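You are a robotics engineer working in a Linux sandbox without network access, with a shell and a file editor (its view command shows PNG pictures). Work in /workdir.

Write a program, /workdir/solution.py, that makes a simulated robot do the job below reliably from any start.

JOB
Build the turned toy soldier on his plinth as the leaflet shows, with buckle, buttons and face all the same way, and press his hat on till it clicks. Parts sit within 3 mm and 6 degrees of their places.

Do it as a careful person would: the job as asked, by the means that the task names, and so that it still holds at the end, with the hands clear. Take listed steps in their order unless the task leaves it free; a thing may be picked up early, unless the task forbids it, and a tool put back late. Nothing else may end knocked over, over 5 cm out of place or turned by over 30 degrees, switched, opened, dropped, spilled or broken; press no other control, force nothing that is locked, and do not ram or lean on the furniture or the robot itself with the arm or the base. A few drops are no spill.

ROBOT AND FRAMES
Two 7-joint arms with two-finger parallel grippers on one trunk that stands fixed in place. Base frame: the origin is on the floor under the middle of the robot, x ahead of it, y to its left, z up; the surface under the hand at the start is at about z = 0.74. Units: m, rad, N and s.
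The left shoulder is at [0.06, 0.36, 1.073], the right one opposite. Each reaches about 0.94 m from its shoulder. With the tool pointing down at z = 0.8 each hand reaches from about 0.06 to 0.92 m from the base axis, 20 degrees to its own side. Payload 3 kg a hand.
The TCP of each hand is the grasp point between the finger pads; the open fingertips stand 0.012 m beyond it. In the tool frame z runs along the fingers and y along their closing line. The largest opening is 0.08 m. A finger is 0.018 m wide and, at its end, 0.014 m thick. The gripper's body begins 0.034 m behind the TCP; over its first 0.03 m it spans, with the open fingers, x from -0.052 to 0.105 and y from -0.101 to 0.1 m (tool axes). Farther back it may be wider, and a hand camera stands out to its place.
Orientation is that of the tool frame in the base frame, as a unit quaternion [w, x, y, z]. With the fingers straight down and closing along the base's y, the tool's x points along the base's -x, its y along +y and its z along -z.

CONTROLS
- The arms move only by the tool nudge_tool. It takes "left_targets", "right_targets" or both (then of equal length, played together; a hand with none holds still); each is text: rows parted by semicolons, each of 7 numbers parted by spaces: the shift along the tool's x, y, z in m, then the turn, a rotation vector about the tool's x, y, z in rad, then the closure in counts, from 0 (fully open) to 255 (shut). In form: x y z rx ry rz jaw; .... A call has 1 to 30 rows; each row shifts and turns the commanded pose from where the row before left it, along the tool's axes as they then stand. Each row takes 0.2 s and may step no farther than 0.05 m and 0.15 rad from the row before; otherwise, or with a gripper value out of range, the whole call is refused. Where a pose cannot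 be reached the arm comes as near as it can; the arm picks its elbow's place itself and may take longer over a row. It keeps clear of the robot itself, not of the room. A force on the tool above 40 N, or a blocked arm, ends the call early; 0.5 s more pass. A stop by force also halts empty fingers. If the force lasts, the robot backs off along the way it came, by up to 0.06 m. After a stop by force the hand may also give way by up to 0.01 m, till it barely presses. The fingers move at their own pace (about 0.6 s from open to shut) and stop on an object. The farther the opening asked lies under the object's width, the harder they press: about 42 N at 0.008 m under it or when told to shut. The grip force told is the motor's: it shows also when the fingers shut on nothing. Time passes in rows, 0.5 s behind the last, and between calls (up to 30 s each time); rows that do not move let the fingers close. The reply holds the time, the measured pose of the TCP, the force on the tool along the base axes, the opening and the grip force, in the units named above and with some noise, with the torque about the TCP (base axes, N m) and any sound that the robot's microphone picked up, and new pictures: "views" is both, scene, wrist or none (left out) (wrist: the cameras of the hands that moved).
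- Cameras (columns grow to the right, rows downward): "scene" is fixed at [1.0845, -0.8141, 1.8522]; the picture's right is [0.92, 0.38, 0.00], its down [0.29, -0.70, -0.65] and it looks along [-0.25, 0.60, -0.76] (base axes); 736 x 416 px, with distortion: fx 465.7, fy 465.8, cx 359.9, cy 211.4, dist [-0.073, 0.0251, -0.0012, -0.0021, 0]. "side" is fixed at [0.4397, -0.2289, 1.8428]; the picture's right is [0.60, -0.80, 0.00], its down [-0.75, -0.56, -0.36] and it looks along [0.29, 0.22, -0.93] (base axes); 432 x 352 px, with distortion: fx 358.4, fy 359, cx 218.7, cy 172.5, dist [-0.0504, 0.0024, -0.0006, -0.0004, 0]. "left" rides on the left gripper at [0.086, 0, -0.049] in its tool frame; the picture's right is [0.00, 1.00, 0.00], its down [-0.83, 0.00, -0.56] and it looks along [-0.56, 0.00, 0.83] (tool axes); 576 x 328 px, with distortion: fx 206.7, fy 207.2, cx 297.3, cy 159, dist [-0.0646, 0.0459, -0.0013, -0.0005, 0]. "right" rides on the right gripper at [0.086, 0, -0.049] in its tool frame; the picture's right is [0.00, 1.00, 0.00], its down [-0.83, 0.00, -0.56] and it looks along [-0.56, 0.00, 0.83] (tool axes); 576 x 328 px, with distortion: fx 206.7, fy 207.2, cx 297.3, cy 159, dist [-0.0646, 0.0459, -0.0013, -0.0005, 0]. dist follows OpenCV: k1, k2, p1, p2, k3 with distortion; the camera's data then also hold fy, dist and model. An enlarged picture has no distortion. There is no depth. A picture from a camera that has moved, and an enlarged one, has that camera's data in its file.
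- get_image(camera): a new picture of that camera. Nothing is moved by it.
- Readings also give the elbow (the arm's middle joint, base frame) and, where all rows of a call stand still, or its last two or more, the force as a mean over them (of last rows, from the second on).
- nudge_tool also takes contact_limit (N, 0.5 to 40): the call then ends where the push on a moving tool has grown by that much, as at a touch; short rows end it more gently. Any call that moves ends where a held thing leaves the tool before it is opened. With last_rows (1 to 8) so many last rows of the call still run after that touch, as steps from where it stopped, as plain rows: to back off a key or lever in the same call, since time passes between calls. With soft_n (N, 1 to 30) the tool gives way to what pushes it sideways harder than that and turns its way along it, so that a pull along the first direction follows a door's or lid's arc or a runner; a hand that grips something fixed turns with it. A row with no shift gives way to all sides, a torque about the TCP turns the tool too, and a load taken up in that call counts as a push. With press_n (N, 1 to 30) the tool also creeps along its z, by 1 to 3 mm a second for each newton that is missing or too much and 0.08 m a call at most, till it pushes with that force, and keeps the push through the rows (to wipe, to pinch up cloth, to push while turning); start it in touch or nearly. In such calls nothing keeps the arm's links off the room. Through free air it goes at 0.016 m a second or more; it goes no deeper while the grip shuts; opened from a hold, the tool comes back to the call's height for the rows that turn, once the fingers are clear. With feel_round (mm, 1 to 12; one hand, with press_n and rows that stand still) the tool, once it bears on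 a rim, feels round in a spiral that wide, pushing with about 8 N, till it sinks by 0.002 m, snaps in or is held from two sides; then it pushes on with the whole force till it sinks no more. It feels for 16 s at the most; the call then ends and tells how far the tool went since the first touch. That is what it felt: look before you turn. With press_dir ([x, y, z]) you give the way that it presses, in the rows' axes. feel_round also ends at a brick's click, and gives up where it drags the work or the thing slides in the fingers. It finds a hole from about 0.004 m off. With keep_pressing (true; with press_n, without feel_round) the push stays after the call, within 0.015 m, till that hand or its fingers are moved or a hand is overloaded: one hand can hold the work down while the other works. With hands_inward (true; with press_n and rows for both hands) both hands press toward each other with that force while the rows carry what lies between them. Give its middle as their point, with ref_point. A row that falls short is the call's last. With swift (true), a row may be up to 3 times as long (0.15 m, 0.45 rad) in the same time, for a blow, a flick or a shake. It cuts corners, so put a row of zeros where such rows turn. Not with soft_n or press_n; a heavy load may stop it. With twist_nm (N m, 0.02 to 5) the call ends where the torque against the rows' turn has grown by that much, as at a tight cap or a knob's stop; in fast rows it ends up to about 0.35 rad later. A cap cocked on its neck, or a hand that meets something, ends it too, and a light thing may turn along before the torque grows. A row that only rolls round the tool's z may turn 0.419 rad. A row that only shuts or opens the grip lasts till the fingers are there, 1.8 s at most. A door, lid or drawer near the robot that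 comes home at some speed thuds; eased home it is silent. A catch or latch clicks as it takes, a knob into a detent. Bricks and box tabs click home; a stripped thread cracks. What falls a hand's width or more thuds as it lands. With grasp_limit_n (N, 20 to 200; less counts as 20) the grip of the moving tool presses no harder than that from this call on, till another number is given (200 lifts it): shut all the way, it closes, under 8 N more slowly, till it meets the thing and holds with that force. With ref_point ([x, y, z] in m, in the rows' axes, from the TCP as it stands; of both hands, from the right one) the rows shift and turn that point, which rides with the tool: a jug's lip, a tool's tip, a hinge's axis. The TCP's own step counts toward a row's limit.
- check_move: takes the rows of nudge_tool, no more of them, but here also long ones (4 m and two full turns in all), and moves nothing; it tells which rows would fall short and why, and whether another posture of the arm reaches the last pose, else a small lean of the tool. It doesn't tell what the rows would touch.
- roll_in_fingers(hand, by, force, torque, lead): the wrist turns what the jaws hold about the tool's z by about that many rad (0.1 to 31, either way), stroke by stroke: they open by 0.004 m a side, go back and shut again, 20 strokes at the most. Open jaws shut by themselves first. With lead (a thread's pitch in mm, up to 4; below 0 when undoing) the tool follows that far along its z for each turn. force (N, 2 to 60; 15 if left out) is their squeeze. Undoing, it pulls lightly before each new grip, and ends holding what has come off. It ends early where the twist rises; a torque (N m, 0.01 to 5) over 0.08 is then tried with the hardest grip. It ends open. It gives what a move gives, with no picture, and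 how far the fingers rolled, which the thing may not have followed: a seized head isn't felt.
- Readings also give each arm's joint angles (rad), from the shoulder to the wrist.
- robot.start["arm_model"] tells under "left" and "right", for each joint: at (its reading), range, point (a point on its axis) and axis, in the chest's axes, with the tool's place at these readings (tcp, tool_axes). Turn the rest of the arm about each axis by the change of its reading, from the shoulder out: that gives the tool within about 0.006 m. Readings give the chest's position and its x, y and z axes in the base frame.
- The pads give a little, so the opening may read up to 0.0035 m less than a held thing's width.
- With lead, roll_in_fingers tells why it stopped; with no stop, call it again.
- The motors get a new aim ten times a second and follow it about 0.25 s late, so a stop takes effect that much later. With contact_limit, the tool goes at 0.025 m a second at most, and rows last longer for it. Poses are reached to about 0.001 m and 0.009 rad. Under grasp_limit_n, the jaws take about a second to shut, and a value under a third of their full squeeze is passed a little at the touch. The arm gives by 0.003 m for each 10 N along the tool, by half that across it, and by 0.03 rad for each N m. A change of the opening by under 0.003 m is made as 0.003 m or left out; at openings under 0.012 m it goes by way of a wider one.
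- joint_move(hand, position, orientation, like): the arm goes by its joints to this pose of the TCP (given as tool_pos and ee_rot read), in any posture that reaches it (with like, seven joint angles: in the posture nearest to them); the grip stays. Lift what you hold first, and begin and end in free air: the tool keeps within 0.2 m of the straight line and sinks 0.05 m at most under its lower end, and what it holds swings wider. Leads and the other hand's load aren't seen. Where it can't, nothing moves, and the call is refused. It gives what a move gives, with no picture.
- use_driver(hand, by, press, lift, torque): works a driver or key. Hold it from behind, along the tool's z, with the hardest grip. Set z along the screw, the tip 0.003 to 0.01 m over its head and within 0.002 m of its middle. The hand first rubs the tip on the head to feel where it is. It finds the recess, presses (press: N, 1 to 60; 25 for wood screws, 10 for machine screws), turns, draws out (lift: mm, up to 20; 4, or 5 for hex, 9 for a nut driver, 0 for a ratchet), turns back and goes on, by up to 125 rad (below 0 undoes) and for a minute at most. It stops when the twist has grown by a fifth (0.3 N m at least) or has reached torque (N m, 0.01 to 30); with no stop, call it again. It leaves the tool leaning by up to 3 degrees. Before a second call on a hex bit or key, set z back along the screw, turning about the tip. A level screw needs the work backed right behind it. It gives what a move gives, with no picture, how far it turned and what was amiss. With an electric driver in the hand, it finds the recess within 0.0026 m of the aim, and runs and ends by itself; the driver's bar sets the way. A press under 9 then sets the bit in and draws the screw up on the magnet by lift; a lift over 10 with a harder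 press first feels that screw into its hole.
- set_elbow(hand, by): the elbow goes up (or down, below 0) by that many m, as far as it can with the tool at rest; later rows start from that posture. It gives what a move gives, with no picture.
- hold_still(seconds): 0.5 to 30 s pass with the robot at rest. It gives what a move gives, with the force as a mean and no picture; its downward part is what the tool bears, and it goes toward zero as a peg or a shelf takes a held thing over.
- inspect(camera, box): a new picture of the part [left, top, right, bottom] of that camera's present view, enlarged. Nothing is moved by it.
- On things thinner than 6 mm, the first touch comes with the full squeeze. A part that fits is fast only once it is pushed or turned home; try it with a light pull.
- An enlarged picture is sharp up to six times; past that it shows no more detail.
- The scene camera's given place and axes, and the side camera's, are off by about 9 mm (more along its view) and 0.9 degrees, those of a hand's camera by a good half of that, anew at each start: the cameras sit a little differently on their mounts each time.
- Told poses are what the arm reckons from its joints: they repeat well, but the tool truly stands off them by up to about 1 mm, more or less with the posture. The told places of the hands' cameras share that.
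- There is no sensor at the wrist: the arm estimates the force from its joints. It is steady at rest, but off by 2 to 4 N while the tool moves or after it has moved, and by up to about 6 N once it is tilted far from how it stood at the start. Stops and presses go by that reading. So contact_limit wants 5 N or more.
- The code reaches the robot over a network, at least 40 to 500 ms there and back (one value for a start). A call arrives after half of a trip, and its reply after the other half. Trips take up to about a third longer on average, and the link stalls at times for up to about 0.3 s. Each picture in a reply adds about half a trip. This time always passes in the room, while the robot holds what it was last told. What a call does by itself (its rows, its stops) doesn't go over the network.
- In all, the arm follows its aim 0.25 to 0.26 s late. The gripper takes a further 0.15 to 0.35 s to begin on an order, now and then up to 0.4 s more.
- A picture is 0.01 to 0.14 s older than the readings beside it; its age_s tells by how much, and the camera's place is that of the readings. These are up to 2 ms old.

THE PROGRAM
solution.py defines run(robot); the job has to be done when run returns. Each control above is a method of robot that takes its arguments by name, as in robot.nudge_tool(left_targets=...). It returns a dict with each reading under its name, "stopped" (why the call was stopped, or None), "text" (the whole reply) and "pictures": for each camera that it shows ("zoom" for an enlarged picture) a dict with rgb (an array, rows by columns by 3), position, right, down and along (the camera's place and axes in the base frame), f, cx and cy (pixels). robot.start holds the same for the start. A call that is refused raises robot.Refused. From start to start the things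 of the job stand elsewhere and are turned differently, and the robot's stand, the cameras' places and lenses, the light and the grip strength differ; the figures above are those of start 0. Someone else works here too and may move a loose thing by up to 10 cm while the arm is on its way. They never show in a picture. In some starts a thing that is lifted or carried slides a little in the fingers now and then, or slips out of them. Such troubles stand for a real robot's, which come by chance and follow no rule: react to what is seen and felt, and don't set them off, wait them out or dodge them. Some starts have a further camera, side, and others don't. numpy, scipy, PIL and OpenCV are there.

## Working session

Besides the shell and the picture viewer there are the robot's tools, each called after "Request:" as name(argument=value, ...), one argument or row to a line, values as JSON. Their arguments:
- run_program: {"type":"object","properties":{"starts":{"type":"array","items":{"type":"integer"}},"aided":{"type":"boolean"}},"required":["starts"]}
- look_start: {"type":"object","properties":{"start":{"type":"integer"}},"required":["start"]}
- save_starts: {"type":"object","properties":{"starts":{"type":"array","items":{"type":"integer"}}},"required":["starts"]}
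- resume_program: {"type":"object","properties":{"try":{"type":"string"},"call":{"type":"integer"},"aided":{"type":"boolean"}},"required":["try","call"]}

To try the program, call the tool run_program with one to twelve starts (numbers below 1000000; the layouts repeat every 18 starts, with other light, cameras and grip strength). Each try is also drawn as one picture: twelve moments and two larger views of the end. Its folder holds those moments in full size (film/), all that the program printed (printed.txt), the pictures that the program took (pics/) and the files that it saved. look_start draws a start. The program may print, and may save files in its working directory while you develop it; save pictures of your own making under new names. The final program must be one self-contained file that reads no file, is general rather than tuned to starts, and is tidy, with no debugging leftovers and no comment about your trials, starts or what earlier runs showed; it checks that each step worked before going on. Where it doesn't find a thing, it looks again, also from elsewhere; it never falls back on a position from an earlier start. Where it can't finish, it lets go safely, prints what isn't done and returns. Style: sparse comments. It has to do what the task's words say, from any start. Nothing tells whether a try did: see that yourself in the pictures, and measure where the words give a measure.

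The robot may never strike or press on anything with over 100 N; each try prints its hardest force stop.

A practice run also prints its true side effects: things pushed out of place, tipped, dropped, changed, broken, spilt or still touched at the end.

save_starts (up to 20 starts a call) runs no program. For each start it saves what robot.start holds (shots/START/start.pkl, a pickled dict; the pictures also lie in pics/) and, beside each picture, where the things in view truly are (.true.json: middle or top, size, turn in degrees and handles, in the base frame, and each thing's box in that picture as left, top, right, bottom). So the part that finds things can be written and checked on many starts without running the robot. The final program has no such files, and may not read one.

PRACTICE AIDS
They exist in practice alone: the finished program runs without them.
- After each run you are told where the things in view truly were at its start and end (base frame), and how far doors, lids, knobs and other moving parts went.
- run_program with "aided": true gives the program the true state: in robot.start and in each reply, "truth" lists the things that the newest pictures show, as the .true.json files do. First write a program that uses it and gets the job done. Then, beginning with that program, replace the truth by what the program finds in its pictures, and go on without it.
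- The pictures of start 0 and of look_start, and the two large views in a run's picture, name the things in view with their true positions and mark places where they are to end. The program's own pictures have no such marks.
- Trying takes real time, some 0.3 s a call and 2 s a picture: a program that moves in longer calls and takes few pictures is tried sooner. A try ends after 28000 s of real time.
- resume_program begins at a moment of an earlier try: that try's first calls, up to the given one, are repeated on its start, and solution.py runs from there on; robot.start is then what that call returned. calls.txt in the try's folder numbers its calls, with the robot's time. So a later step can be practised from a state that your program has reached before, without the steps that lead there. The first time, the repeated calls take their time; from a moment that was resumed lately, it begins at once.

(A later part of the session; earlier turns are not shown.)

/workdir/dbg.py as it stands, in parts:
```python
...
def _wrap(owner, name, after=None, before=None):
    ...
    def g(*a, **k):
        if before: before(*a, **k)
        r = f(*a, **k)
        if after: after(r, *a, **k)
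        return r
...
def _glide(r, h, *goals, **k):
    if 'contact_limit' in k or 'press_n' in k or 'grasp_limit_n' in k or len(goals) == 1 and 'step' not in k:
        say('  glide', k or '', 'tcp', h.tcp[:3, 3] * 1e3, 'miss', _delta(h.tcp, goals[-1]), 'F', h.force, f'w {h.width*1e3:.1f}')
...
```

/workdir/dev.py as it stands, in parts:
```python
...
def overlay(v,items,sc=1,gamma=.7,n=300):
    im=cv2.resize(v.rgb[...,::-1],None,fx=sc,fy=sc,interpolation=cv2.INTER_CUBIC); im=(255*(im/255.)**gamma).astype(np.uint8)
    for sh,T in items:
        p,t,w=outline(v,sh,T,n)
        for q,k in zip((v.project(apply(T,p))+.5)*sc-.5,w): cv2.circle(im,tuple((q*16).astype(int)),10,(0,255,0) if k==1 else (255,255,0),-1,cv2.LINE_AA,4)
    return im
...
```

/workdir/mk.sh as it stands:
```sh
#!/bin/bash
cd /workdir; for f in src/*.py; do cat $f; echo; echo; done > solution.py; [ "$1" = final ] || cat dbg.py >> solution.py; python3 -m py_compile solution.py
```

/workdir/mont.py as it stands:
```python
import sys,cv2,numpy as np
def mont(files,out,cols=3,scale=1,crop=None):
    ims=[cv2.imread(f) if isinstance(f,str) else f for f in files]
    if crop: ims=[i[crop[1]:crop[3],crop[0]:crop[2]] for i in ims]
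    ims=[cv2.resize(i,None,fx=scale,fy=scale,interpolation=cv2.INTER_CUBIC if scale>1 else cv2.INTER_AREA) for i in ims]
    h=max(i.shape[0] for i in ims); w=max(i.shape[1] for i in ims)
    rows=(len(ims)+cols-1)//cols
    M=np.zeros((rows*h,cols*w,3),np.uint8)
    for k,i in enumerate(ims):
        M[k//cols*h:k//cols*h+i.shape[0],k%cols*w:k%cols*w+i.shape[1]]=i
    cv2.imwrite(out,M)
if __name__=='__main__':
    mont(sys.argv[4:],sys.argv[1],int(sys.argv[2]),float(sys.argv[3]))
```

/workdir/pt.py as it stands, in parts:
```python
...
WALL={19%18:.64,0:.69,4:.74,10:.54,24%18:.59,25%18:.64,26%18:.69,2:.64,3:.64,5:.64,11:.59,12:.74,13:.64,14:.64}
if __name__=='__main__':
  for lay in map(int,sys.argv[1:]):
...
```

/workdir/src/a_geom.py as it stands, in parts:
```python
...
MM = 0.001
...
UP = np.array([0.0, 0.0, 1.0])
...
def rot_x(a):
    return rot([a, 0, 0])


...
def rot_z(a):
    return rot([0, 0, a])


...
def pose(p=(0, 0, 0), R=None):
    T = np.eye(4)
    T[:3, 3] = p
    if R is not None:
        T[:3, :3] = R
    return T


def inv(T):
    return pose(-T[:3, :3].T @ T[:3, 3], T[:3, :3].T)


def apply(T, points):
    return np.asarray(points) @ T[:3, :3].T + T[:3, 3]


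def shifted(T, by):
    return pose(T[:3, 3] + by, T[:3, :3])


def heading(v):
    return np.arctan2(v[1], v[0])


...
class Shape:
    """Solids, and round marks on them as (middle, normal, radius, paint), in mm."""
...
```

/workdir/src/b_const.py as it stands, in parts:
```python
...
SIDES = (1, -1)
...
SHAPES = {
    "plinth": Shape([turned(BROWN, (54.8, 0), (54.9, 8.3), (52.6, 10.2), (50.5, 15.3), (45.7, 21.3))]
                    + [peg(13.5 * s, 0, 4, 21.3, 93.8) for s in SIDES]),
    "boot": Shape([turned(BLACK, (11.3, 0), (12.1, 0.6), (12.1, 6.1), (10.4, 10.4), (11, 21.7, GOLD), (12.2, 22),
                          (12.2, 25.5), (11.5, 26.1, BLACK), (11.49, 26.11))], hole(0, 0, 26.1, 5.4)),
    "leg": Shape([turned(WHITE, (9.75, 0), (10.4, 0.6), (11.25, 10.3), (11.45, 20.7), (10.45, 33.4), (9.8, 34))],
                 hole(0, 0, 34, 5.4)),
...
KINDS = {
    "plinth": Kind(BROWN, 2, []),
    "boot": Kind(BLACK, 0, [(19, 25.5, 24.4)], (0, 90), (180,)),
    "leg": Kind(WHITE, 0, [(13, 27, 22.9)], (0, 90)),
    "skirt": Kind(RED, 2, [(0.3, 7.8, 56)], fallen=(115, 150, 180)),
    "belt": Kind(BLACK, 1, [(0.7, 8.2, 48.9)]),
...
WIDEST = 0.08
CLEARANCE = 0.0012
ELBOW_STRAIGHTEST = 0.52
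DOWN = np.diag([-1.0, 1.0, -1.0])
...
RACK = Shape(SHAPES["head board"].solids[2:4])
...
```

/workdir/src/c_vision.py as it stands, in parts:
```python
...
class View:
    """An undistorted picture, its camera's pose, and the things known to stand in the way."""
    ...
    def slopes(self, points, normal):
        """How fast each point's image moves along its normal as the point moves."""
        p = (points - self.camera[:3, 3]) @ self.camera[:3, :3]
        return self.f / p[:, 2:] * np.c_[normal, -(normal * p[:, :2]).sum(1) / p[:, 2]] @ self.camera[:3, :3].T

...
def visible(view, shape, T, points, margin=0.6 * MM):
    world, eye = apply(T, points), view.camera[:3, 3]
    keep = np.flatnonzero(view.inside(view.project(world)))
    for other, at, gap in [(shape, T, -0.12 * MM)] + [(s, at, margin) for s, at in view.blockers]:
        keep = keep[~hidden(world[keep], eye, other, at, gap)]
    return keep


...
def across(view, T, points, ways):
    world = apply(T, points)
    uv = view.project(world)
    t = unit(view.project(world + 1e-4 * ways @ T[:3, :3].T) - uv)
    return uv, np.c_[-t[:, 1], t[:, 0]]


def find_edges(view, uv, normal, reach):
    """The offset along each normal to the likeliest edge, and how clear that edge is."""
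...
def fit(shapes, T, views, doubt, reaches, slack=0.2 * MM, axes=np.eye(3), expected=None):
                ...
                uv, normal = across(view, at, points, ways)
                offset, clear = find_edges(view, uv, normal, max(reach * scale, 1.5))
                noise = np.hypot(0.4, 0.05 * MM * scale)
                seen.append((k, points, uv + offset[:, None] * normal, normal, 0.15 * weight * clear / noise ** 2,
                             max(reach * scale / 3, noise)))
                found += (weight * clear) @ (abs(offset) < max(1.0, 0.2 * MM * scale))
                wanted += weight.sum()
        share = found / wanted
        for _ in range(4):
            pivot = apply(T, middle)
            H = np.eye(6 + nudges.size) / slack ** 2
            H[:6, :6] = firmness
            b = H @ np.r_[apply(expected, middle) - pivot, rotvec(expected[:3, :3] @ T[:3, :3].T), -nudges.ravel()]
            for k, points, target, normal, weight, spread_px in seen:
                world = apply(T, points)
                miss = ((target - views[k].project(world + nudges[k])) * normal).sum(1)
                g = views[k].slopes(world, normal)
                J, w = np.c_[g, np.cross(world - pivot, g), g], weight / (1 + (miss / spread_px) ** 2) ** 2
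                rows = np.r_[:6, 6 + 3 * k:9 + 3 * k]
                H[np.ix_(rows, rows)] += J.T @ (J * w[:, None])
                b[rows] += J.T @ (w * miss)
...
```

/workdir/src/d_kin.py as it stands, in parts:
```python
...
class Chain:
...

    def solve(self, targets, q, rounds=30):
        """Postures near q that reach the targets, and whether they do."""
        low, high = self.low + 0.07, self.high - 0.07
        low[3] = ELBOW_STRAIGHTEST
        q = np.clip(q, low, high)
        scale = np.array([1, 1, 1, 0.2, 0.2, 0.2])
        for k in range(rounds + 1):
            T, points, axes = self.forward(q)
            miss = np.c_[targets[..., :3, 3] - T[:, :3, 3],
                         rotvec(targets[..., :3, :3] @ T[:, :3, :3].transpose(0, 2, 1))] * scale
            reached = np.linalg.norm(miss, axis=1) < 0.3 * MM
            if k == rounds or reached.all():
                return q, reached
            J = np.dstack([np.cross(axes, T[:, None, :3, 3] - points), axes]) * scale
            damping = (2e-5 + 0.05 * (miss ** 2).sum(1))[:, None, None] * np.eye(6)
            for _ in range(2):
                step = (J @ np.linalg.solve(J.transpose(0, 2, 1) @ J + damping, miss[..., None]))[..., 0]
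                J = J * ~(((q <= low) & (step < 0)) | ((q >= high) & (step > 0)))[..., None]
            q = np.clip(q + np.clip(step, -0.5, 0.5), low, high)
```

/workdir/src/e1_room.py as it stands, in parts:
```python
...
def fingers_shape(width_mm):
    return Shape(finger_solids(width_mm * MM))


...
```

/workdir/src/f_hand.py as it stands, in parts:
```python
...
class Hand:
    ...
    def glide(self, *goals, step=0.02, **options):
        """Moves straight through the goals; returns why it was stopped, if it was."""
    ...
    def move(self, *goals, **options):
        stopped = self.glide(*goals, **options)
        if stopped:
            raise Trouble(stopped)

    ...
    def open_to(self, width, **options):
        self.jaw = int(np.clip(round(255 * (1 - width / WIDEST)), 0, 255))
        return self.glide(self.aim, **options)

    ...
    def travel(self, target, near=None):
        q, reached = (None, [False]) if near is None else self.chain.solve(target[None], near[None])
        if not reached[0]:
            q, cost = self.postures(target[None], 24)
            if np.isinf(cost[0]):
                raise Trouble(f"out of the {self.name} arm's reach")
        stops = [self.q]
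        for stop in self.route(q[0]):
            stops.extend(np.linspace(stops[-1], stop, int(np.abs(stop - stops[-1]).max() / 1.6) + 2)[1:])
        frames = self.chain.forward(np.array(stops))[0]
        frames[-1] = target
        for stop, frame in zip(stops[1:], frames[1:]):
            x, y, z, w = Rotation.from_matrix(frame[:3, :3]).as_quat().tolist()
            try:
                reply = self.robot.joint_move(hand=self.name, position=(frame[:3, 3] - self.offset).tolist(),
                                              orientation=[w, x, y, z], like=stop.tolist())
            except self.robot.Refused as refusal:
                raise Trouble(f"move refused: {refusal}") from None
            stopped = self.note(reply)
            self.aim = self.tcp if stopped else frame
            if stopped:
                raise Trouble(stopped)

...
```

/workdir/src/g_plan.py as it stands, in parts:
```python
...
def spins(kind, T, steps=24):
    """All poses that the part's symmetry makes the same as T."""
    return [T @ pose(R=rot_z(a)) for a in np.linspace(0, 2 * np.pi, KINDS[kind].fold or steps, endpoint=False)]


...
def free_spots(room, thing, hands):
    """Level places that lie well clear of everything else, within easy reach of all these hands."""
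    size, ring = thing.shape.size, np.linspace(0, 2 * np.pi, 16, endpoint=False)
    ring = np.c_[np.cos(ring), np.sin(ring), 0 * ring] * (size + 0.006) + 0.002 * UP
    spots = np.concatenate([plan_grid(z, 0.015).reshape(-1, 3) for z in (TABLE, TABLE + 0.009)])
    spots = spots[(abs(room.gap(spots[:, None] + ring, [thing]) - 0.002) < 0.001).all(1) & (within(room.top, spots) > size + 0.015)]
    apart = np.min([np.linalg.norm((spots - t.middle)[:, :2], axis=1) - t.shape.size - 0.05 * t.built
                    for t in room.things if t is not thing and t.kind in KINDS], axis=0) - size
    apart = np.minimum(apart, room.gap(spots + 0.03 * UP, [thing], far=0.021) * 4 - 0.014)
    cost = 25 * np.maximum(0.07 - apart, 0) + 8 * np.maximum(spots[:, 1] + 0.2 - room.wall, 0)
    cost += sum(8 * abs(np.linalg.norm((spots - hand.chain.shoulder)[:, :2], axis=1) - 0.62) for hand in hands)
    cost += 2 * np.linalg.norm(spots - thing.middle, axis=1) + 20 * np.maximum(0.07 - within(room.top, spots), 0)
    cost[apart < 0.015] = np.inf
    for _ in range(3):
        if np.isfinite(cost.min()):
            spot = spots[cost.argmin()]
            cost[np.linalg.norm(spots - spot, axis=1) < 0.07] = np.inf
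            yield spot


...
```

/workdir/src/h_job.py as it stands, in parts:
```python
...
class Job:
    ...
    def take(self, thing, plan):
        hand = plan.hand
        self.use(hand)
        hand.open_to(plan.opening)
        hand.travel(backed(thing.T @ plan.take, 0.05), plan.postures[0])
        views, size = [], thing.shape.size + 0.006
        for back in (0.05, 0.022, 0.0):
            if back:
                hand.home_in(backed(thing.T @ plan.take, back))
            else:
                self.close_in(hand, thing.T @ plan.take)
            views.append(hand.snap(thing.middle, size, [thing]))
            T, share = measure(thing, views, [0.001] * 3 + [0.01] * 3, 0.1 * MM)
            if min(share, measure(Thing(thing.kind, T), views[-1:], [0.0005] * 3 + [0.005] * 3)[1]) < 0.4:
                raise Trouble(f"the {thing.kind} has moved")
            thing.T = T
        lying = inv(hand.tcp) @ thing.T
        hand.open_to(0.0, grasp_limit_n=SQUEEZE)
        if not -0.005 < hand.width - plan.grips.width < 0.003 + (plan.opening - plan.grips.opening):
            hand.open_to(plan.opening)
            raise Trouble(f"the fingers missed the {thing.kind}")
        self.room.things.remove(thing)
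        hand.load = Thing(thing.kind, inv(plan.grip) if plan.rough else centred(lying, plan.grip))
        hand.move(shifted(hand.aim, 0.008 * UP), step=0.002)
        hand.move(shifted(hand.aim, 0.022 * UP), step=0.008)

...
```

View /workdir/runs/014_start0/film.png

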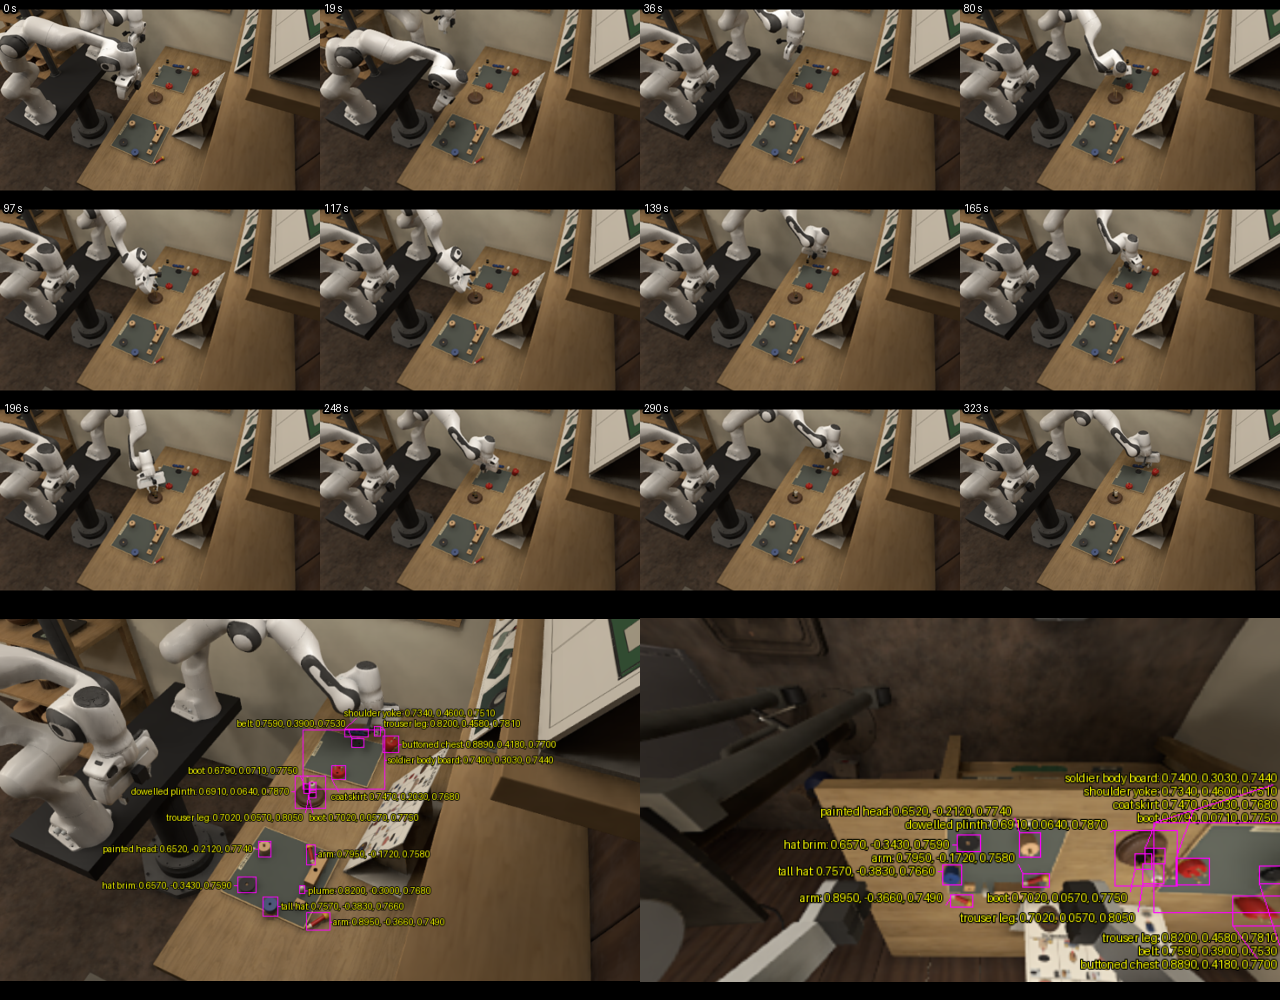

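```bash
cd /workdir; cat > lv.py <<'E'
from dev import *
def load(run):
    d=pickle.load(open(glob.glob(f'/workdir/runs/{run}*/dbg.pkl')[0],'rb')); return d
def view(d,n):
    r=d['views'][n]
    blk=[((RACK if k=='rack' else SHAPES[k] if isinstance(k,str) else fingers_shape(k)),T) for k,T in r['blk']]
    v=View(cv2.imdecode(r['jpg'],1),r['f'],r['c'],r['camera'],blk,r['wood'],r['tool']); v.n=n; v.h=r['h']; v.q=r['q']; return v
if __name__=='__main__':
    d=load(sys.argv[1]); ims=[]
    for a in sys.argv[2:]:
        if a[0]=='v': ims.append(overlay(view(d,int(a[1:])),[])); continue
        typ,kind,ns,T0,T,sc=d['log'][int(a)]
        for n in ns[-int(os.environ.get('N',3)):]:
            im=overlay(view(d,n),[(SHAPES[kind],T)] if T is not None else [],n=int(os.environ.get('P',150))); cv2.putText(im,f'{a} v{n} {sc:.2f}',(5,20),0,.6,(255,255,255),2); ims.append(im)
    mont(ims,'v/o.png',int(os.environ.get('C',3)),float(os.environ.get('S',.75)))
E
python3 lv.py 014 8 9 10 11 28 53; python3 - <<'E'
import pickle
s=pickle.load(open('/workdir/shots/0/start.pkl','rb')); print(s['arm_model']['left']['range'])
E
tail -32 runs/014_start0/log.txt | head -12 | cut -c1-200; sed -n '88,96p' runs/014_start0/calls.txt | cut -c1-300
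```

```text
[[-2.86234, 2.86234], [-1.72788, 1.72788], [-2.86234, 2.86234], [0.10472, 3.03687], [-2.86234, 2.86234], [-0.57596, 3.12414], [-3.64774, 2.07694]]
 322.1 build_in leg
 322.1 check_hold
 323.1   measure 61 leg [62] 0.78 d [-0.  -0.1 -1.2] r [-0.  -0.1  0.3]
 323.1   measure 62 leg [62] 0.78 d [ 0.1 -0.1 -0.2] r [-0.  -0.   0.3]
 323.1   measure 63 leg [62] 0.78 d [ 0.9 -0.1 -4.2] r [-0.  -6.   0.3]
 323.1   measure 64 leg [62] 0.78 d [ 3.  -0.1 -0.1] r [-0.   6.   0.3]
 323.1   measure 65 leg [62] 0.38 d [-0.7 -0.  -3.6] r [ 0.  -6.7  0.2]
 323.1   measure 66 leg [62] 0.45 d [-1.1 -0.1  0.9] r [-0.1 -0.6  0.4]
 323.1   measure 67 leg [62] 0.37 d [1.7 0.  0.4] r [-0.   2.3 -0.1]
 323.1   measure 68 leg [62] 0.40 d [ 1.3 -0.   0.2] r [-0.1  3.9  0.3]
 323.1 TROUBLE out of the left arm's reach
 323.1 Traceback (most recent call last):
88 110.1 s nudge_tool
89 112.8 s nudge_tool
90 114.2 s nudge_tool
91 115.6 s nudge_tool
92 116.9 s nudge_tool
93 118.5 s nudge_tool
94 120.9 s joint_move
95 121.9 s hold_still
96 122.0 s inspect
```

View /workdir/v/o.png

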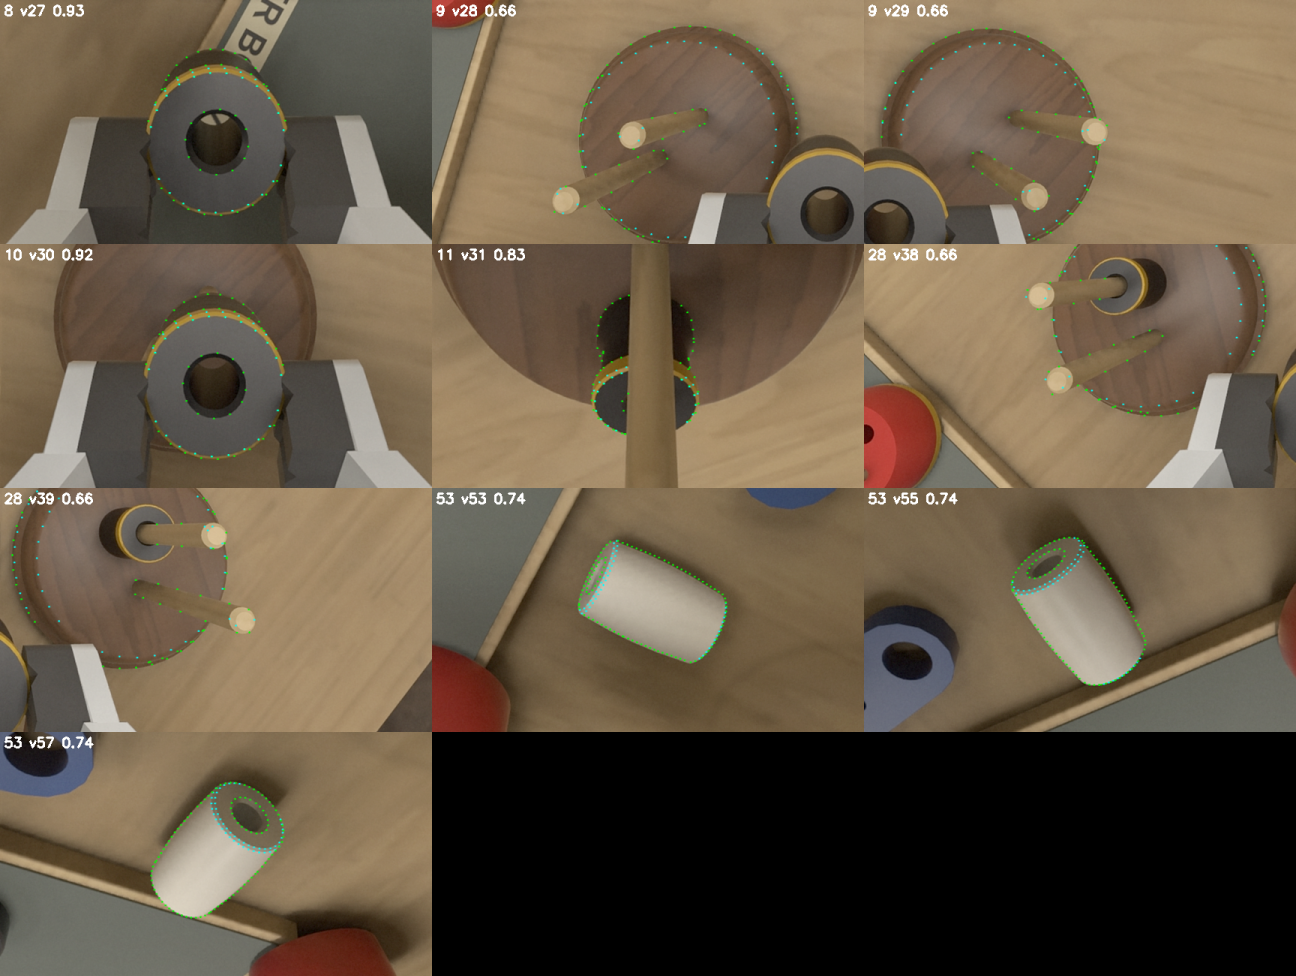

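```bash
cd /workdir; cat > leg.py <<'E'
from lv import *
d=load(sys.argv[1]); sh=SHAPES['leg']; S=sh.solids[0]
import matplotlib
E
python3 -c "import matplotlib" ; cat > leg.py <<'E'
from lv import *
d=load(sys.argv[1]); sh=SHAPES['leg']; S=sh.solids[0]
H=sh.height
def taper(T,views,show=None):
    z=np.linspace(.002,H-.002,61); r=np.interp(z,S.z,S.r); rm=np.interp(H-z,S.z,S.r); odd=(r-rm)/2; even=(r+rm)/2
    out=[]
    for v in views:
        eye=apply(inv(T),v.camera[:3,3]); D=np.hypot(*eye[:2]); slope=np.gradient(even,z)
        for s in SIDES:
            a=heading(eye)+s*np.arccos(np.clip((even+slope*(eye[2]-z))/D,-1,1))
            p=np.c_[even*np.cos(a),even*np.sin(a),z]; rad=np.c_[np.cos(a),np.sin(a),0*a]
            keep=visible(v,Shape.__new__(Shape) if 0 else sh,T,p+rad*.0004)
            if len(keep)<40: continue
            uv,n=across(v,T,p,np.tile(UP,(len(z),1))); gain=(v.slopes(apply(T,p),n)*(rad@T[:3,:3].T)).sum(1)
            off,clear=find_edges(v,uv,n,3.0); y=off/gain
            w=np.zeros(len(z)); w[keep]=clear[keep]
            A=np.c_[np.ones(len(z)),(z-H/2)/H,abs(z-H/2)/H,odd/MM]; ww=w.copy()
            for _ in range(5):
                C=np.linalg.inv(A.T@(A*ww[:,None])+1e-9*np.eye(4)); c=C@A.T@(ww*y/MM); res=y/MM-A@c; ww=w/(1+(res/.05)**2)
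            sd=np.sqrt((w*np.minimum(res**2,.04)).sum()/w.sum())
            print('   ',v.n,s,len(keep),f'clear {w.mean():.2f} px/mm {abs(gain).mean()*MM:.1f} coef {c[3]:.2f} +- {sd*np.sqrt(C[3,3]):.2f} sd {sd:.3f} off {c[0]:.2f}')
            out.append((y/MM-A[:,:2]@c[:2],w))
    return out
rows=[]
for k in map(int,sys.argv[2:]):
    typ,kind,ns,T0,T,sc=d['log'][k]; print(k,T[:3,2])
    rows+=taper(T,[view(d,n) for n in ns])
im=np.full((60*len(rows),640,3),255,np.uint8)
for i,(y,w) in enumerate(rows):
    cv2.line(im,(0,60*i+30),(640,60*i+30),(200,200,200))
    for j in range(61): cv2.circle(im,(10+j*10,int(60*i+30-np.clip(y[j],-.3,.3)*100)),2,(0,0,0) if w[j]>.5 else (0,0,255),-1)
cv2.imwrite('v/o.png',im)
E
python3 leg.py 014 33 38 53 57
```

```text
33 [-0. -0.  1.]
    42 1 61 clear 0.62 px/mm 5.2 coef -0.37 +- 0.55 sd 0.062 off 0.08
    42 -1 61 clear 0.90 px/mm 5.2 coef 1.29 +- 0.79 sd 0.105 off -0.20
    43 1 61 clear 0.88 px/mm 5.2 coef -0.21 +- 0.59 sd 0.078 off 0.03
    43 -1 61 clear 0.95 px/mm 5.1 coef 0.31 +- 0.22 sd 0.036 off -0.06
    44 1 61 clear 0.78 px/mm 5.2 coef -0.02 +- 0.33 sd 0.051 off 0.03
    44 -1 61 clear 0.88 px/mm 5.1 coef 0.09 +- 0.18 sd 0.031 off -0.13
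38 [ 0. -0.  1.]
    45 1 61 clear 0.88 px/mm 6.3 coef 0.09 +- 0.18 sd 0.029 off 0.07
    45 -1 61 clear 0.94 px/mm 6.3 coef 0.06 +- 0.13 sd 0.024 off -0.02
    46 1 61 clear 0.72 px/mm 6.3 coef 0.54 +- 0.43 sd 0.066 off 0.04
    46 -1 61 clear 0.86 px/mm 6.3 coef 0.01 +- 0.23 sd 0.041 off -0.03
    47 1 61 clear 0.93 px/mm 6.3 coef -0.17 +- 0.42 sd 0.076 off -0.18
    47 -1 61 clear 0.84 px/mm 6.3 coef 0.07 +- 0.22 sd 0.037 off 0.05
53 [-0.01 -1.    0.  ]
    53 1 61 clear 0.97 px/mm 5.1 coef 0.12 +- 0.14 sd 0.024 off -0.37
    53 -1 61 clear 0.98 px/mm 5.0 coef 0.16 +- 0.14 sd 0.025 off 0.37
    55 1 61 clear 0.97 px/mm 5.2 coef 0.10 +- 0.12 sd 0.021 off 0.24
    55 -1 61 clear 0.90 px/mm 5.2 coef 0.30 +- 0.34 sd 0.058 off -0.24
    57 1 61 clear 0.88 px/mm 5.1 coef 0.26 +- 0.27 sd 0.045 off 0.10
    57 -1 61 clear 0.97 px/mm 5.1 coef -0.35 +- 0.16 sd 0.027 off -0.20
57 [-0.01 -1.   -0.01]
    59 1 61 clear 0.96 px/mm 6.3 coef 0.26 +- 0.18 sd 0.029 off -0.13
    59 -1 61 clear 0.95 px/mm 6.3 coef -0.26 +- 0.16 sd 0.028 off 0.10
    60 1 61 clear 0.93 px/mm 6.4 coef -0.70 +- 0.24 sd 0.036 off 0.08
    60 -1 61 clear 0.97 px/mm 6.3 coef -0.31 +- 0.13 sd 0.023 off -0.10Traceback (most recent call last):
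  File "<string>", line 1, in <module>
    import matplotlib
ModuleNotFoundError: No module named 'matplotlib'
```

```bash
cd /workdir; cat > leg.py <<'E'
from lv import *
d=load(sys.argv[1]); sh=SHAPES['leg']; S=sh.solids[0]
H=sh.height
z=np.linspace(.001,H-.001,17); r=np.interp(z,S.z,S.r); rm=np.interp(H-z,S.z,S.r); even=(r+rm)/2
print(z*1e3)
for k in map(int,sys.argv[2:]):
    typ,kind,ns,T0,T,sc=d['log'][k]; print(k,T[:3,2])
    for v in [view(d,n) for n in ns]:
        eye=apply(inv(T),v.camera[:3,3]); D=np.hypot(*eye[:2]); slope=np.gradient(even,z); R=0
        for s in SIDES:
            a=heading(eye)+s*np.arccos(np.clip((even+slope*(eye[2]-z))/D,-1,1))
            p=np.c_[even*np.cos(a),even*np.sin(a),z]; rad=np.c_[np.cos(a),np.sin(a),0*a]
            uv,n=across(v,T,p,np.tile(UP,(len(z),1))); gain=(v.slopes(apply(T,p),n)*(rad@T[:3,:3].T)).sum(1)
            off,clear=find_edges(v,uv,n,4.0); R=R+np.where(clear>.6,off/gain+even,np.nan)/2
        print(v.n,R*1e3, ' odd',((R-R[::-1])*1e3)[9:])
E
python3 leg.py 014 33 38 53 57;  python3 - <<'E'
import json,glob
for f in glob.glob('/workdir/shots/0/pics/*scene.true.json'):
    for t in json.load(open(f))['things']:
        if 'leg' in t['name']: print(t)
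E
```

```text
[ 1.  3.  5.  7.  9. 11. 13. 15. 17. 19. 21. 23. 25. 27. 29. 31. 33.]
33 [-0. -0.  1.]
42 [10.3  10.57 10.69   nan   nan   nan   nan   nan   nan   nan   nan 11.2  11.12 11.   10.86 10.56 10.44]  odd [  nan   nan   nan   nan   nan  0.17 -0.01  0.15]
43 [  nan 10.56 10.69   nan 11.01 11.19   nan 11.31 11.37 11.4  11.3  11.26 11.12 10.93 10.77 10.52 10.43]  odd [ 0.09   nan  0.07  0.1    nan  0.08 -0.04   nan]
44 [10.44 10.6  10.75 10.95 11.06 11.18 11.26 11.33 11.38 11.32 11.33 11.22 11.17 11.   10.83 10.66 10.51]  odd [-0.01  0.07  0.04  0.11  0.04  0.08  0.06  0.07]
38 [ 0. -0.  1.]
45 [10.5  10.62 10.79 10.97 11.15 11.29 11.33 11.38 11.44 11.4  11.35 11.28 11.14 10.98 10.82 10.6  10.47]  odd [ 0.02  0.02 -0.01 -0.01  0.02  0.02 -0.02 -0.03]
46 [10.44 10.62 10.8  10.97 11.11 11.25 11.32 11.38 11.43 11.4  11.33   nan   nan 11.01 10.7    nan 10.4 ]  odd [ 0.02  0.01   nan   nan  0.04 -0.1    nan -0.03]
47 [10.47 10.69   nan   nan   nan 11.22 11.27 11.35 11.39 11.33 11.28 11.22 11.11 10.97 10.8  10.79 10.51]  odd [-0.02  0.01  0.     nan   nan   nan  0.09  0.04]
53 [-0.01 -1.    0.  ]
53 [10.47 10.65 10.81 10.98 11.15 11.27 11.33 11.36 11.42 11.4  11.32 11.26 11.16 10.97 10.81 10.64 10.45]  odd [ 0.04 -0.01 -0.    0.01 -0.01  0.   -0.01 -0.01]
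55 [10.48 10.62 10.8  10.96 11.13 11.26 11.31 11.37 11.42 11.37 11.31 11.26 11.11   nan   nan 10.53 10.33]  odd [-0.    0.    0.   -0.02   nan   nan -0.09 -0.15]
57 [10.54 10.63 10.8  10.96 11.13 11.23 11.29 11.34 11.39 11.35 11.29 11.24 11.16 11.01   nan   nan   nan]  odd [ 0.   -0.    0.01  0.02  0.05   nan   nan   nan]
57 [-0.01 -1.   -0.01]
59 [10.47 10.65 10.83 10.96 11.16 11.25 11.29 11.35 11.4  11.36 11.3  11.26 11.12 11.   10.79 10.62 10.44]  odd [ 0.    0.    0.01 -0.04  0.03 -0.04 -0.04 -0.03]
60 [10.41 10.6  10.78 10.95 11.11 11.27 11.31 11.37 11.41 11.35 11.3  11.22 11.15 10.97 10.82 10.62 10.47]  odd [-0.02 -0.01 -0.05  0.04  0.02  0.05  0.02  0.06]
{'name': 'trouser leg', 'centre': [0.615, 0.342, 0.766], 'size': [0.023, 0.023, 0.034], 'yaw': 70.0, 'tilt': 0, 'foot_top_z': [0.749, 0.783], 'box': [364, 132, 370, 143]}
{'name': 'trouser leg', 'centre': [0.82, 0.458, 0.751], 'size': [0.023, 0.023, 0.034], 'yaw': 0.0, 'tilt': 90, 'foot_top_z': [0.736, 0.765], 'box': [429, 130, 437, 141]}
```

```bash
cd /workdir; cat > ed.py <<'E'
import sys
def sub(p,a,b,n=1):
    p='/workdir/'+(p if p.endswith('.py') else [f for f in __import__('glob').glob('src/'+p+'*.py')][0]); s=open(p).read()
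    assert s.count(a)>=1,('missing',p,a); assert n==0 or s.count(a)==n,('count',s.count(a),a)
    open(p,'w').write(s.replace(a,b))
E
python3 - <<'E'
from ed import sub
sub('b_','''(10.4, 0.6), (11.25, 10.3), (11.45, 20.7), (10.45, 33.4), (9.8, 34))],''','''(10.42, 0.6), (11.25, 10.2), (11.42, 17), (11.25, 23.8), (10.42, 33.4),
                         (9.75, 34))],''')
sub('b_','[(13, 27, 22.9)]','[(10, 24, 22.8)]')
sub('g_','''    return [T @ pose(R=rot_z(a)) for a in np.linspace(0, 2 * np.pi, KINDS[kind].fold or steps, endpoint=False)]''',
'''    ways_up = [T, T @ pose(SHAPES[kind].height * UP, rot_x(np.pi))] if kind == "leg" and abs(T[2, 2]) < 0.7 else [T]
    return [U @ pose(R=rot_z(a)) for U in ways_up for a in np.linspace(0, 2 * np.pi, KINDS[kind].fold or steps, endpoint=False)]''')
sub('h_','lying = inv(hand.tcp) @ thing.T\n','lying = inv(hand.tcp) @ thing.T @ plan.take @ inv(plan.grip)\n')
sub('d_','''rounds=30):
        """Postures near q that reach the targets, and whether they do."""
        low, high = self.low + 0.07, self.high - 0.07
        low[3] = ELBOW_STRAIGHTEST
''','''rounds=30, margin=0.07):
        """Postures near q that reach the targets, and whether they do."""
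        low, high = self.low + margin, self.high - margin
        low[3] = ELBOW_STRAIGHTEST + margin
''')
sub('b_','ELBOW_STRAIGHTEST = 0.52','ELBOW_STRAIGHTEST = 0.45')
sub('f_','self.chain.solve(target[None], near[None])','self.chain.solve(target[None], near[None], margin=0.02)')
sub('f_','''        for _ in range(4):
            miss = apply(goal, point) - apply(self.tcp, point)
            if np.linalg.norm(miss) < 0.3 * MM or np.linalg.norm(miss) > 0.005:
                break
            self.move(shifted(self.aim, miss))''','''        for _ in range(3):
            miss = apply(goal, point) - apply(self.tcp, point)
            if np.linalg.norm(miss) < 0.6 * MM or np.linalg.norm(miss) > 0.005:
                break
            self.move(shifted(self.aim, 0.7 * miss))''')
sub('f_','''        self.jaw = int(np.clip(round(255 * (1 - width / WIDEST)), 0, 255))
        return self.glide(self.aim, **options)''','''        before, self.jaw = self.jaw, int(np.clip(round(255 * (1 - width / WIDEST)), 0, 255))
        if self.jaw != before:
            self.glide(self.aim, **options)''')
sub('dbg.py',''' or len(goals) == 1 and 'step' not in k:''',':')
sub('dbg.py','''r = f(*a, **k)
        if after''','''r = f(*a, **k)
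        if after''')
E
./mk.sh
```

```text
(no output)
```

Request:
run_program(
  starts=[0,11],
)

```text
start 0: the program ran to its end; ended at 150 s after 110 calls; force stops 0; side effects: none; picture: runs/015_start0/film.png
truly, at the start (base frame, m): dowelled plinth middle [0.694, 0.064, 0.787], turned 148.0 degrees; boot middle [0.618, 0.276, 0.762], turned -117.0 degrees; trouser leg middle [0.615, 0.342, 0.766], turned 70.0 degrees; boot middle [0.633, 0.473, 0.753], turned 121.0 degrees; trouser leg middle [0.82, 0.458, 0.751], turned 0.0 degrees; coat skirt middle [0.747, 0.203, 0.768], turned -88.0 degrees; belt middle [0.759, 0.39, 0.753], turned -120.0 degrees; buttoned chest middle [0.889, 0.418, 0.77], turned 75.0 degrees; shoulder yoke middle [0.734, 0.46, 0.751], turned -169.0 degrees; arm middle [0.895, -0.366, 0.749], turned 145.0 degrees; arm middle [0.795, -0.172, 0.758], turned -146.0 degrees; painted head middle [0.652, -0.212, 0.774], turned 152.0 degrees; hat brim middle [0.657, -0.343, 0.759], turned -93.0 degrees; plume middle [0.82, -0.3, 0.768], turned 102.0 degrees; tall hat middle [0.757, -0.383, 0.766], turned 172.0 degrees; soldier head board middle [0.736, -0.261, 0.758], turned -93.0 degrees
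truly, at the end (base frame, m): dowelled plinth middle [0.695, 0.063, 0.787], turned 148.0 degrees; boot middle [0.706, 0.056, 0.775], turned -159.0 degrees; trouser leg middle [0.615, 0.342, 0.766], turned 70.0 degrees; boot middle [0.682, 0.521, 0.753], turned 121.0 degrees; trouser leg middle [0.82, 0.458, 0.751], turned 0.0 degrees; coat skirt middle [0.747, 0.203, 0.768], turned -88.0 degrees; belt middle [0.759, 0.39, 0.753], turned -120.0 degrees; buttoned chest middle [0.889, 0.418, 0.77], turned 75.0 degrees; shoulder yoke middle [0.734, 0.46, 0.751], turned -169.0 degrees; arm middle [0.895, -0.366, 0.749], turned 145.0 degrees; arm middle [0.795, -0.172, 0.758], turned -146.0 degrees; painted head middle [0.652, -0.212, 0.774], turned 152.0 degrees; hat brim middle [0.657, -0.343, 0.759], turned -93.0 degrees; plume middle [0.82, -0.3, 0.768], turned 102.0 degrees; tall hat middle [0.757, -0.383, 0.766], turned 172.0 degrees; soldier body board middle [0.74, 0.303, 0.744], turned -90.0 degrees
 r = f(*a, **k)
  File "solution.py", line 1714, in do_step
    self.take(thing, plan)
    ~~~~~~~~~^^^^^^^^^^^^^
  File "solution.py", line 1740, in g
    r = f(*a, **k)
  File "solution.py", line 1579, in take
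    raise Trouble(f"the {thing.kind} has moved")
<run_path>.Trouble: the boot has moved

done 1 clock 150 real 126 cpu 33 views 35

start 11: the program ran to its end; ended at 368 s after 265 calls; force stops 0; side effects: none; picture: runs/015_start11/film.png
truly, at the start (base frame, m): dowelled plinth middle [0.674, -0.078, 0.787], turned -53.0 degrees; boot middle [0.576, 0.126, 0.751], turned -89.0 degrees; trouser leg middle [0.738, 0.34, 0.751], turned 171.0 degrees; boot middle [0.639, 0.371, 0.753], turned -163.0 degrees; trouser leg middle [0.67, 0.24, 0.766], turned 14.0 degrees; coat skirt middle [0.7, 0.098, 0.768], turned 108.0 degrees; belt middle [0.614, 0.252, 0.753], turned -92.0 degrees; buttoned chest middle [0.844, 0.132, 0.774], turned -105.0 degrees; shoulder yoke middle [0.858, 0.234, 0.76], turned -107.0 degrees; arm middle [0.794, -0.217, 0.754], turned 20.0 degrees; arm middle [0.779, -0.299, 0.757], turned -93.0 degrees; painted head middle [0.584, -0.382, 0.77], turned -98.0 degrees; hat brim middle [0.665, -0.443, 0.759], turned -90.0 degrees; plume middle [0.768, -0.382, 0.768], turned -7.0 degrees; tall hat middle [0.694, -0.515, 0.757], turned -90.0 degrees; soldier body board middle [0.73, 0.193, 0.744], turned -93.0 degrees
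truly, at the end (base frame, m): dowelled plinth middle [0.672, -0.076, 0.787], turned -54.0 degrees; boot middle [0.68, -0.087, 0.775], turned -48.0 degrees; trouser leg middle [0.664, -0.066, 0.805], turned 89.0 degrees; boot middle [0.664, -0.065, 0.775], turned -65.0 degrees; trouser leg middle [0.68, -0.087, 0.805], turned -2.0 degrees; coat skirt middle [0.7, 0.098, 0.768], turned 108.0 degrees; belt middle [0.614, 0.252, 0.753], turned -92.0 degrees; buttoned chest middle [0.844, 0.132, 0.774], turned -105.0 degrees; shoulder yoke middle [0.858, 0.234, 0.76], turned -107.0 degrees; arm middle [0.794, -0.217, 0.754], turned 20.0 degrees; arm middle [0.779, -0.299, 0.757], turned -93.0 degrees; painted head middle [0.584, -0.382, 0.77], turned -98.0 degrees; hat brim middle [0.665, -0.443, 0.759], turned -90.0 degrees; plume middle [0.768, -0.382, 0.768], turned -7.0 degrees; tall hat middle [0.694, -0.515, 0.757], turned -90.0 degrees; soldier body board middle [0.73, 0.193, 0.744], turned -93.0 degrees
ld_in(plan, step))
    ~~~~~~~~~~~~~~~^^^^^^^^^^^^^^^^^^^^^^^^^^^^^^^^^^^^^^
  File "solution.py", line 1740, in g
    r = f(*a, **k)
  File "solution.py", line 1692, in check_seat
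    raise Trouble(f"the {thing.kind} does not sit in its place")
<run_path>.Trouble: the leg does not sit in its place

done 3 clock 368 real 300 cpu 50 views 67
```

```bash
cd /workdir; tail -32 runs/015_start0/log.txt | head -18| cut -c1-170; grep -v "measure\|glide\|  pin\|^    " runs/015_start11/log.txt | cut -c1-170 | tail -62 | head -50;  tail -32 runs/015_start11/log.txt | head -20| cut -c1-170
```

```text
 117.3   glide {'step': 0.002, 'contact_limit': 8} tcp [705.   45.4 788.8] miss d [ 0.1 -0.4 -0.2] r [-0.2  0.  -0.3] F [ 0.  -0.2  1.3] w 21.8
 117.3 let_go
 121.5 check_seat boot
 128.8   measure 11 boot [31] 0.89 d [ 0.2  0.3 -0.1] r [-0.   0.   0.5]
 128.8 do_step boot
 128.8 study boot
 132.7   pin 12 boot [32] 0.52 [632.7 472.6 753.1] tilt 0.2 yaw 3.5
 139.9   pin 13 boot [32, 33] 0.51 [632.9 472.6 753.3] tilt 0.2 yaw 16.9
 139.9 PLAN left boot cost 0.51 rough False w 24 open 31 toolz [-0.64, -0.02, -0.77] -> [0.54, -0.35, -0.77] end [682.   70.3 763.2]
 139.9 take boot
 149.3   homed [ 0.4 -0.2  0.3] F [ 0.3 -0.6  0.2]
 150.3   measure 14 boot [34] 0.02 d [-0.2 -0.   0. ] r [ 0. -0.  0.]
 150.3   measure 15 boot [34] 0.02 d [-0.  0.  0.] r [-0. -0.  0.]
 150.3 TROUBLE the boot has moved
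 150.3 Traceback (most recent call last):
  File "solution.py", line 1791, in run
    _run(robot)
    ~~~~^^^^^^^
  88.2   homed [ 0.   0.4 -0. ] F [-0.1  0.2  0.3]
  90.9   homed [-0.2 -0.3  0.3] F [-0.1  1.5  1.7]
  91.9 close_in
 100.6 build_in boot
 100.6 check_hold
 108.9 locate_guide boot
 117.3 check_hold
 121.8   homed [-0.6 -0.5  0.7] F [2.2 1.3 2.1]
 132.1 let_go
 136.1 check_seat boot
 145.2 do_step boot
 145.2 study boot
 156.7 PLAN left boot cost 0.36 rough False w 24 open 31 toolz [-0.62, -0.15, -0.77] -> [0.24, -0.59, -0.77] end [665.5 -65.8 762.5]
 156.7 take boot
 163.0   homed [ 0.4 -0.1 -0.1] F [-0.7 -0.6 -1.2]
 165.7   homed [ 0.5 -0.1 -0. ] F [-0.9 -0.1 -2.4]
 166.8 close_in
 175.6 build_in boot
 175.6 check_hold
 181.8 locate_guide boot
 190.2 check_hold
 193.8   homed [-0.1 -0.1 -0.5] F [0.1 1.3 1.5]
 203.9 let_go
 208.6 check_seat boot
 215.4 do_step leg
 215.4 study leg
 230.8 PLAN left leg cost 0.10 rough False w 23 open 30 toolz [-0.0, -0.0, -1.0] -> [-0.0, 0.0, -1.0] end [681.5 -87.5 789.3]
 230.8 take leg
 241.6   homed [ 0.1 -0.1  0.1] F [-0.2 -0.9 -0.9]
 246.7   homed [-0.3 -0.3  0.4] F [-1.  -0.5 -0.1]
 247.8 close_in
 256.7 build_in leg
 256.7 check_hold
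 261.4 locate_guide leg
 269.0 check_hold
 271.4   homed [-0.1 -0.2 -0. ] F [-0.2 -0.5  0.3]
 278.4 let_go
 282.6 check_seat leg
 286.7 do_step leg
 286.7 study leg
 308.3 PLAN left leg cost 1.04 rough False w 23 open 30 toolz [0.01, -0.35, -0.94] -> [0.35, -0.87, -0.34] end [664.5 -65.2 788.8]
 308.3 take leg
 313.9   homed [-0.2 -0.2 -0.2] F [-0.3  1.   1. ]
 316.6   homed [ 0.2 -0.1  0.3] F [0.3 0.4 1.4]
 317.6 close_in
 326.7 build_in leg
 326.7 check_hold
 336.0 locate_guide leg
 344.3 check_hold
 348.8   homed [ 0.1 -0.2  0.1] F [0.5 1.2 3.5]
 327.8   measure 73 leg [62] 0.50 d [-0.1 -0.1  0.9] r [0. 2. 0.]
 327.8   measure 74 leg [62] 0.41 d [ 0.5 -0.  -3.6] r [-0.  -6.1  0. ]
 327.8   measure 75 leg [62] 0.35 d [ 3.  -0.2 -0.5] r [0.  1.4 0.1]
 336.0 locate_guide leg
 341.6   measure 76 plinth [63, 64] 0.69 d [0.2 0.4 0.1] r [ 0.   0.  -0.3]
 344.3 check_hold
 345.4   measure 77 leg [65] 0.89 d [0.1 0.  0. ] r [ 0.   0.1 -0. ]
 348.8   homed [ 0.1 -0.2  0.1] F [0.5 1.2 3.5]
 351.1   glide {'step': 0.001, 'contact_limit': 6} tcp [661.5 -57.9 848.2] miss d [0.6 0.1 0.6] r [-0.2 -0.1 -0.3] F [1.1 2.5 2.3] w 20.6
 356.1   glide {'step': 0.002, 'contact_limit': 8} tcp [661.9 -58.7 807. ] miss d [ 1.  -0.7 -0.6] r [-0.2 -0.1 -0. ] F [1.4 2.7 2.8] w 20.6
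 356.1 let_go
 360.2 check_seat leg
 367.7   measure 78 leg [66] 0.51 d [-1.1  1.7  1.6] r [ 1.3  1.1 -0.2]
 367.7 TROUBLE the leg does not sit in its place
 367.7 Traceback (most recent call last):
  File "solution.py", line 1791, in run
    _run(robot)
    ~~~~^^^^^^^
  File "solution.py", line 1723, in run
    job.do_step(STEPS[job.done])
```

```bash
cd /workdir; grep -A1 "check_seat" runs/015_start11/log.txt | grep measure; python3 lv.py 015_start11 77 78 $(grep -A1 "check_seat" runs/015_start11/log.txt | grep measure | head -3| awk '{print $3}') 76
```

```text
 145.2   measure 18 boot [31] 0.91 d [0.5 0.2 0.7] r [-0.5  0.  -0. ]
 215.4   measure 30 boot [41] 0.91 d [-0.1 -0.2  0.4] r [-0.3 -0.4  1.2]
 286.7   measure 58 leg [55] 0.84 d [-0.5 -0.4 -0.8] r [-0.3  0.2 -0.3]
 367.7   measure 78 leg [66] 0.51 d [-1.1  1.7  1.6] r [ 1.3  1.1 -0.2]
```

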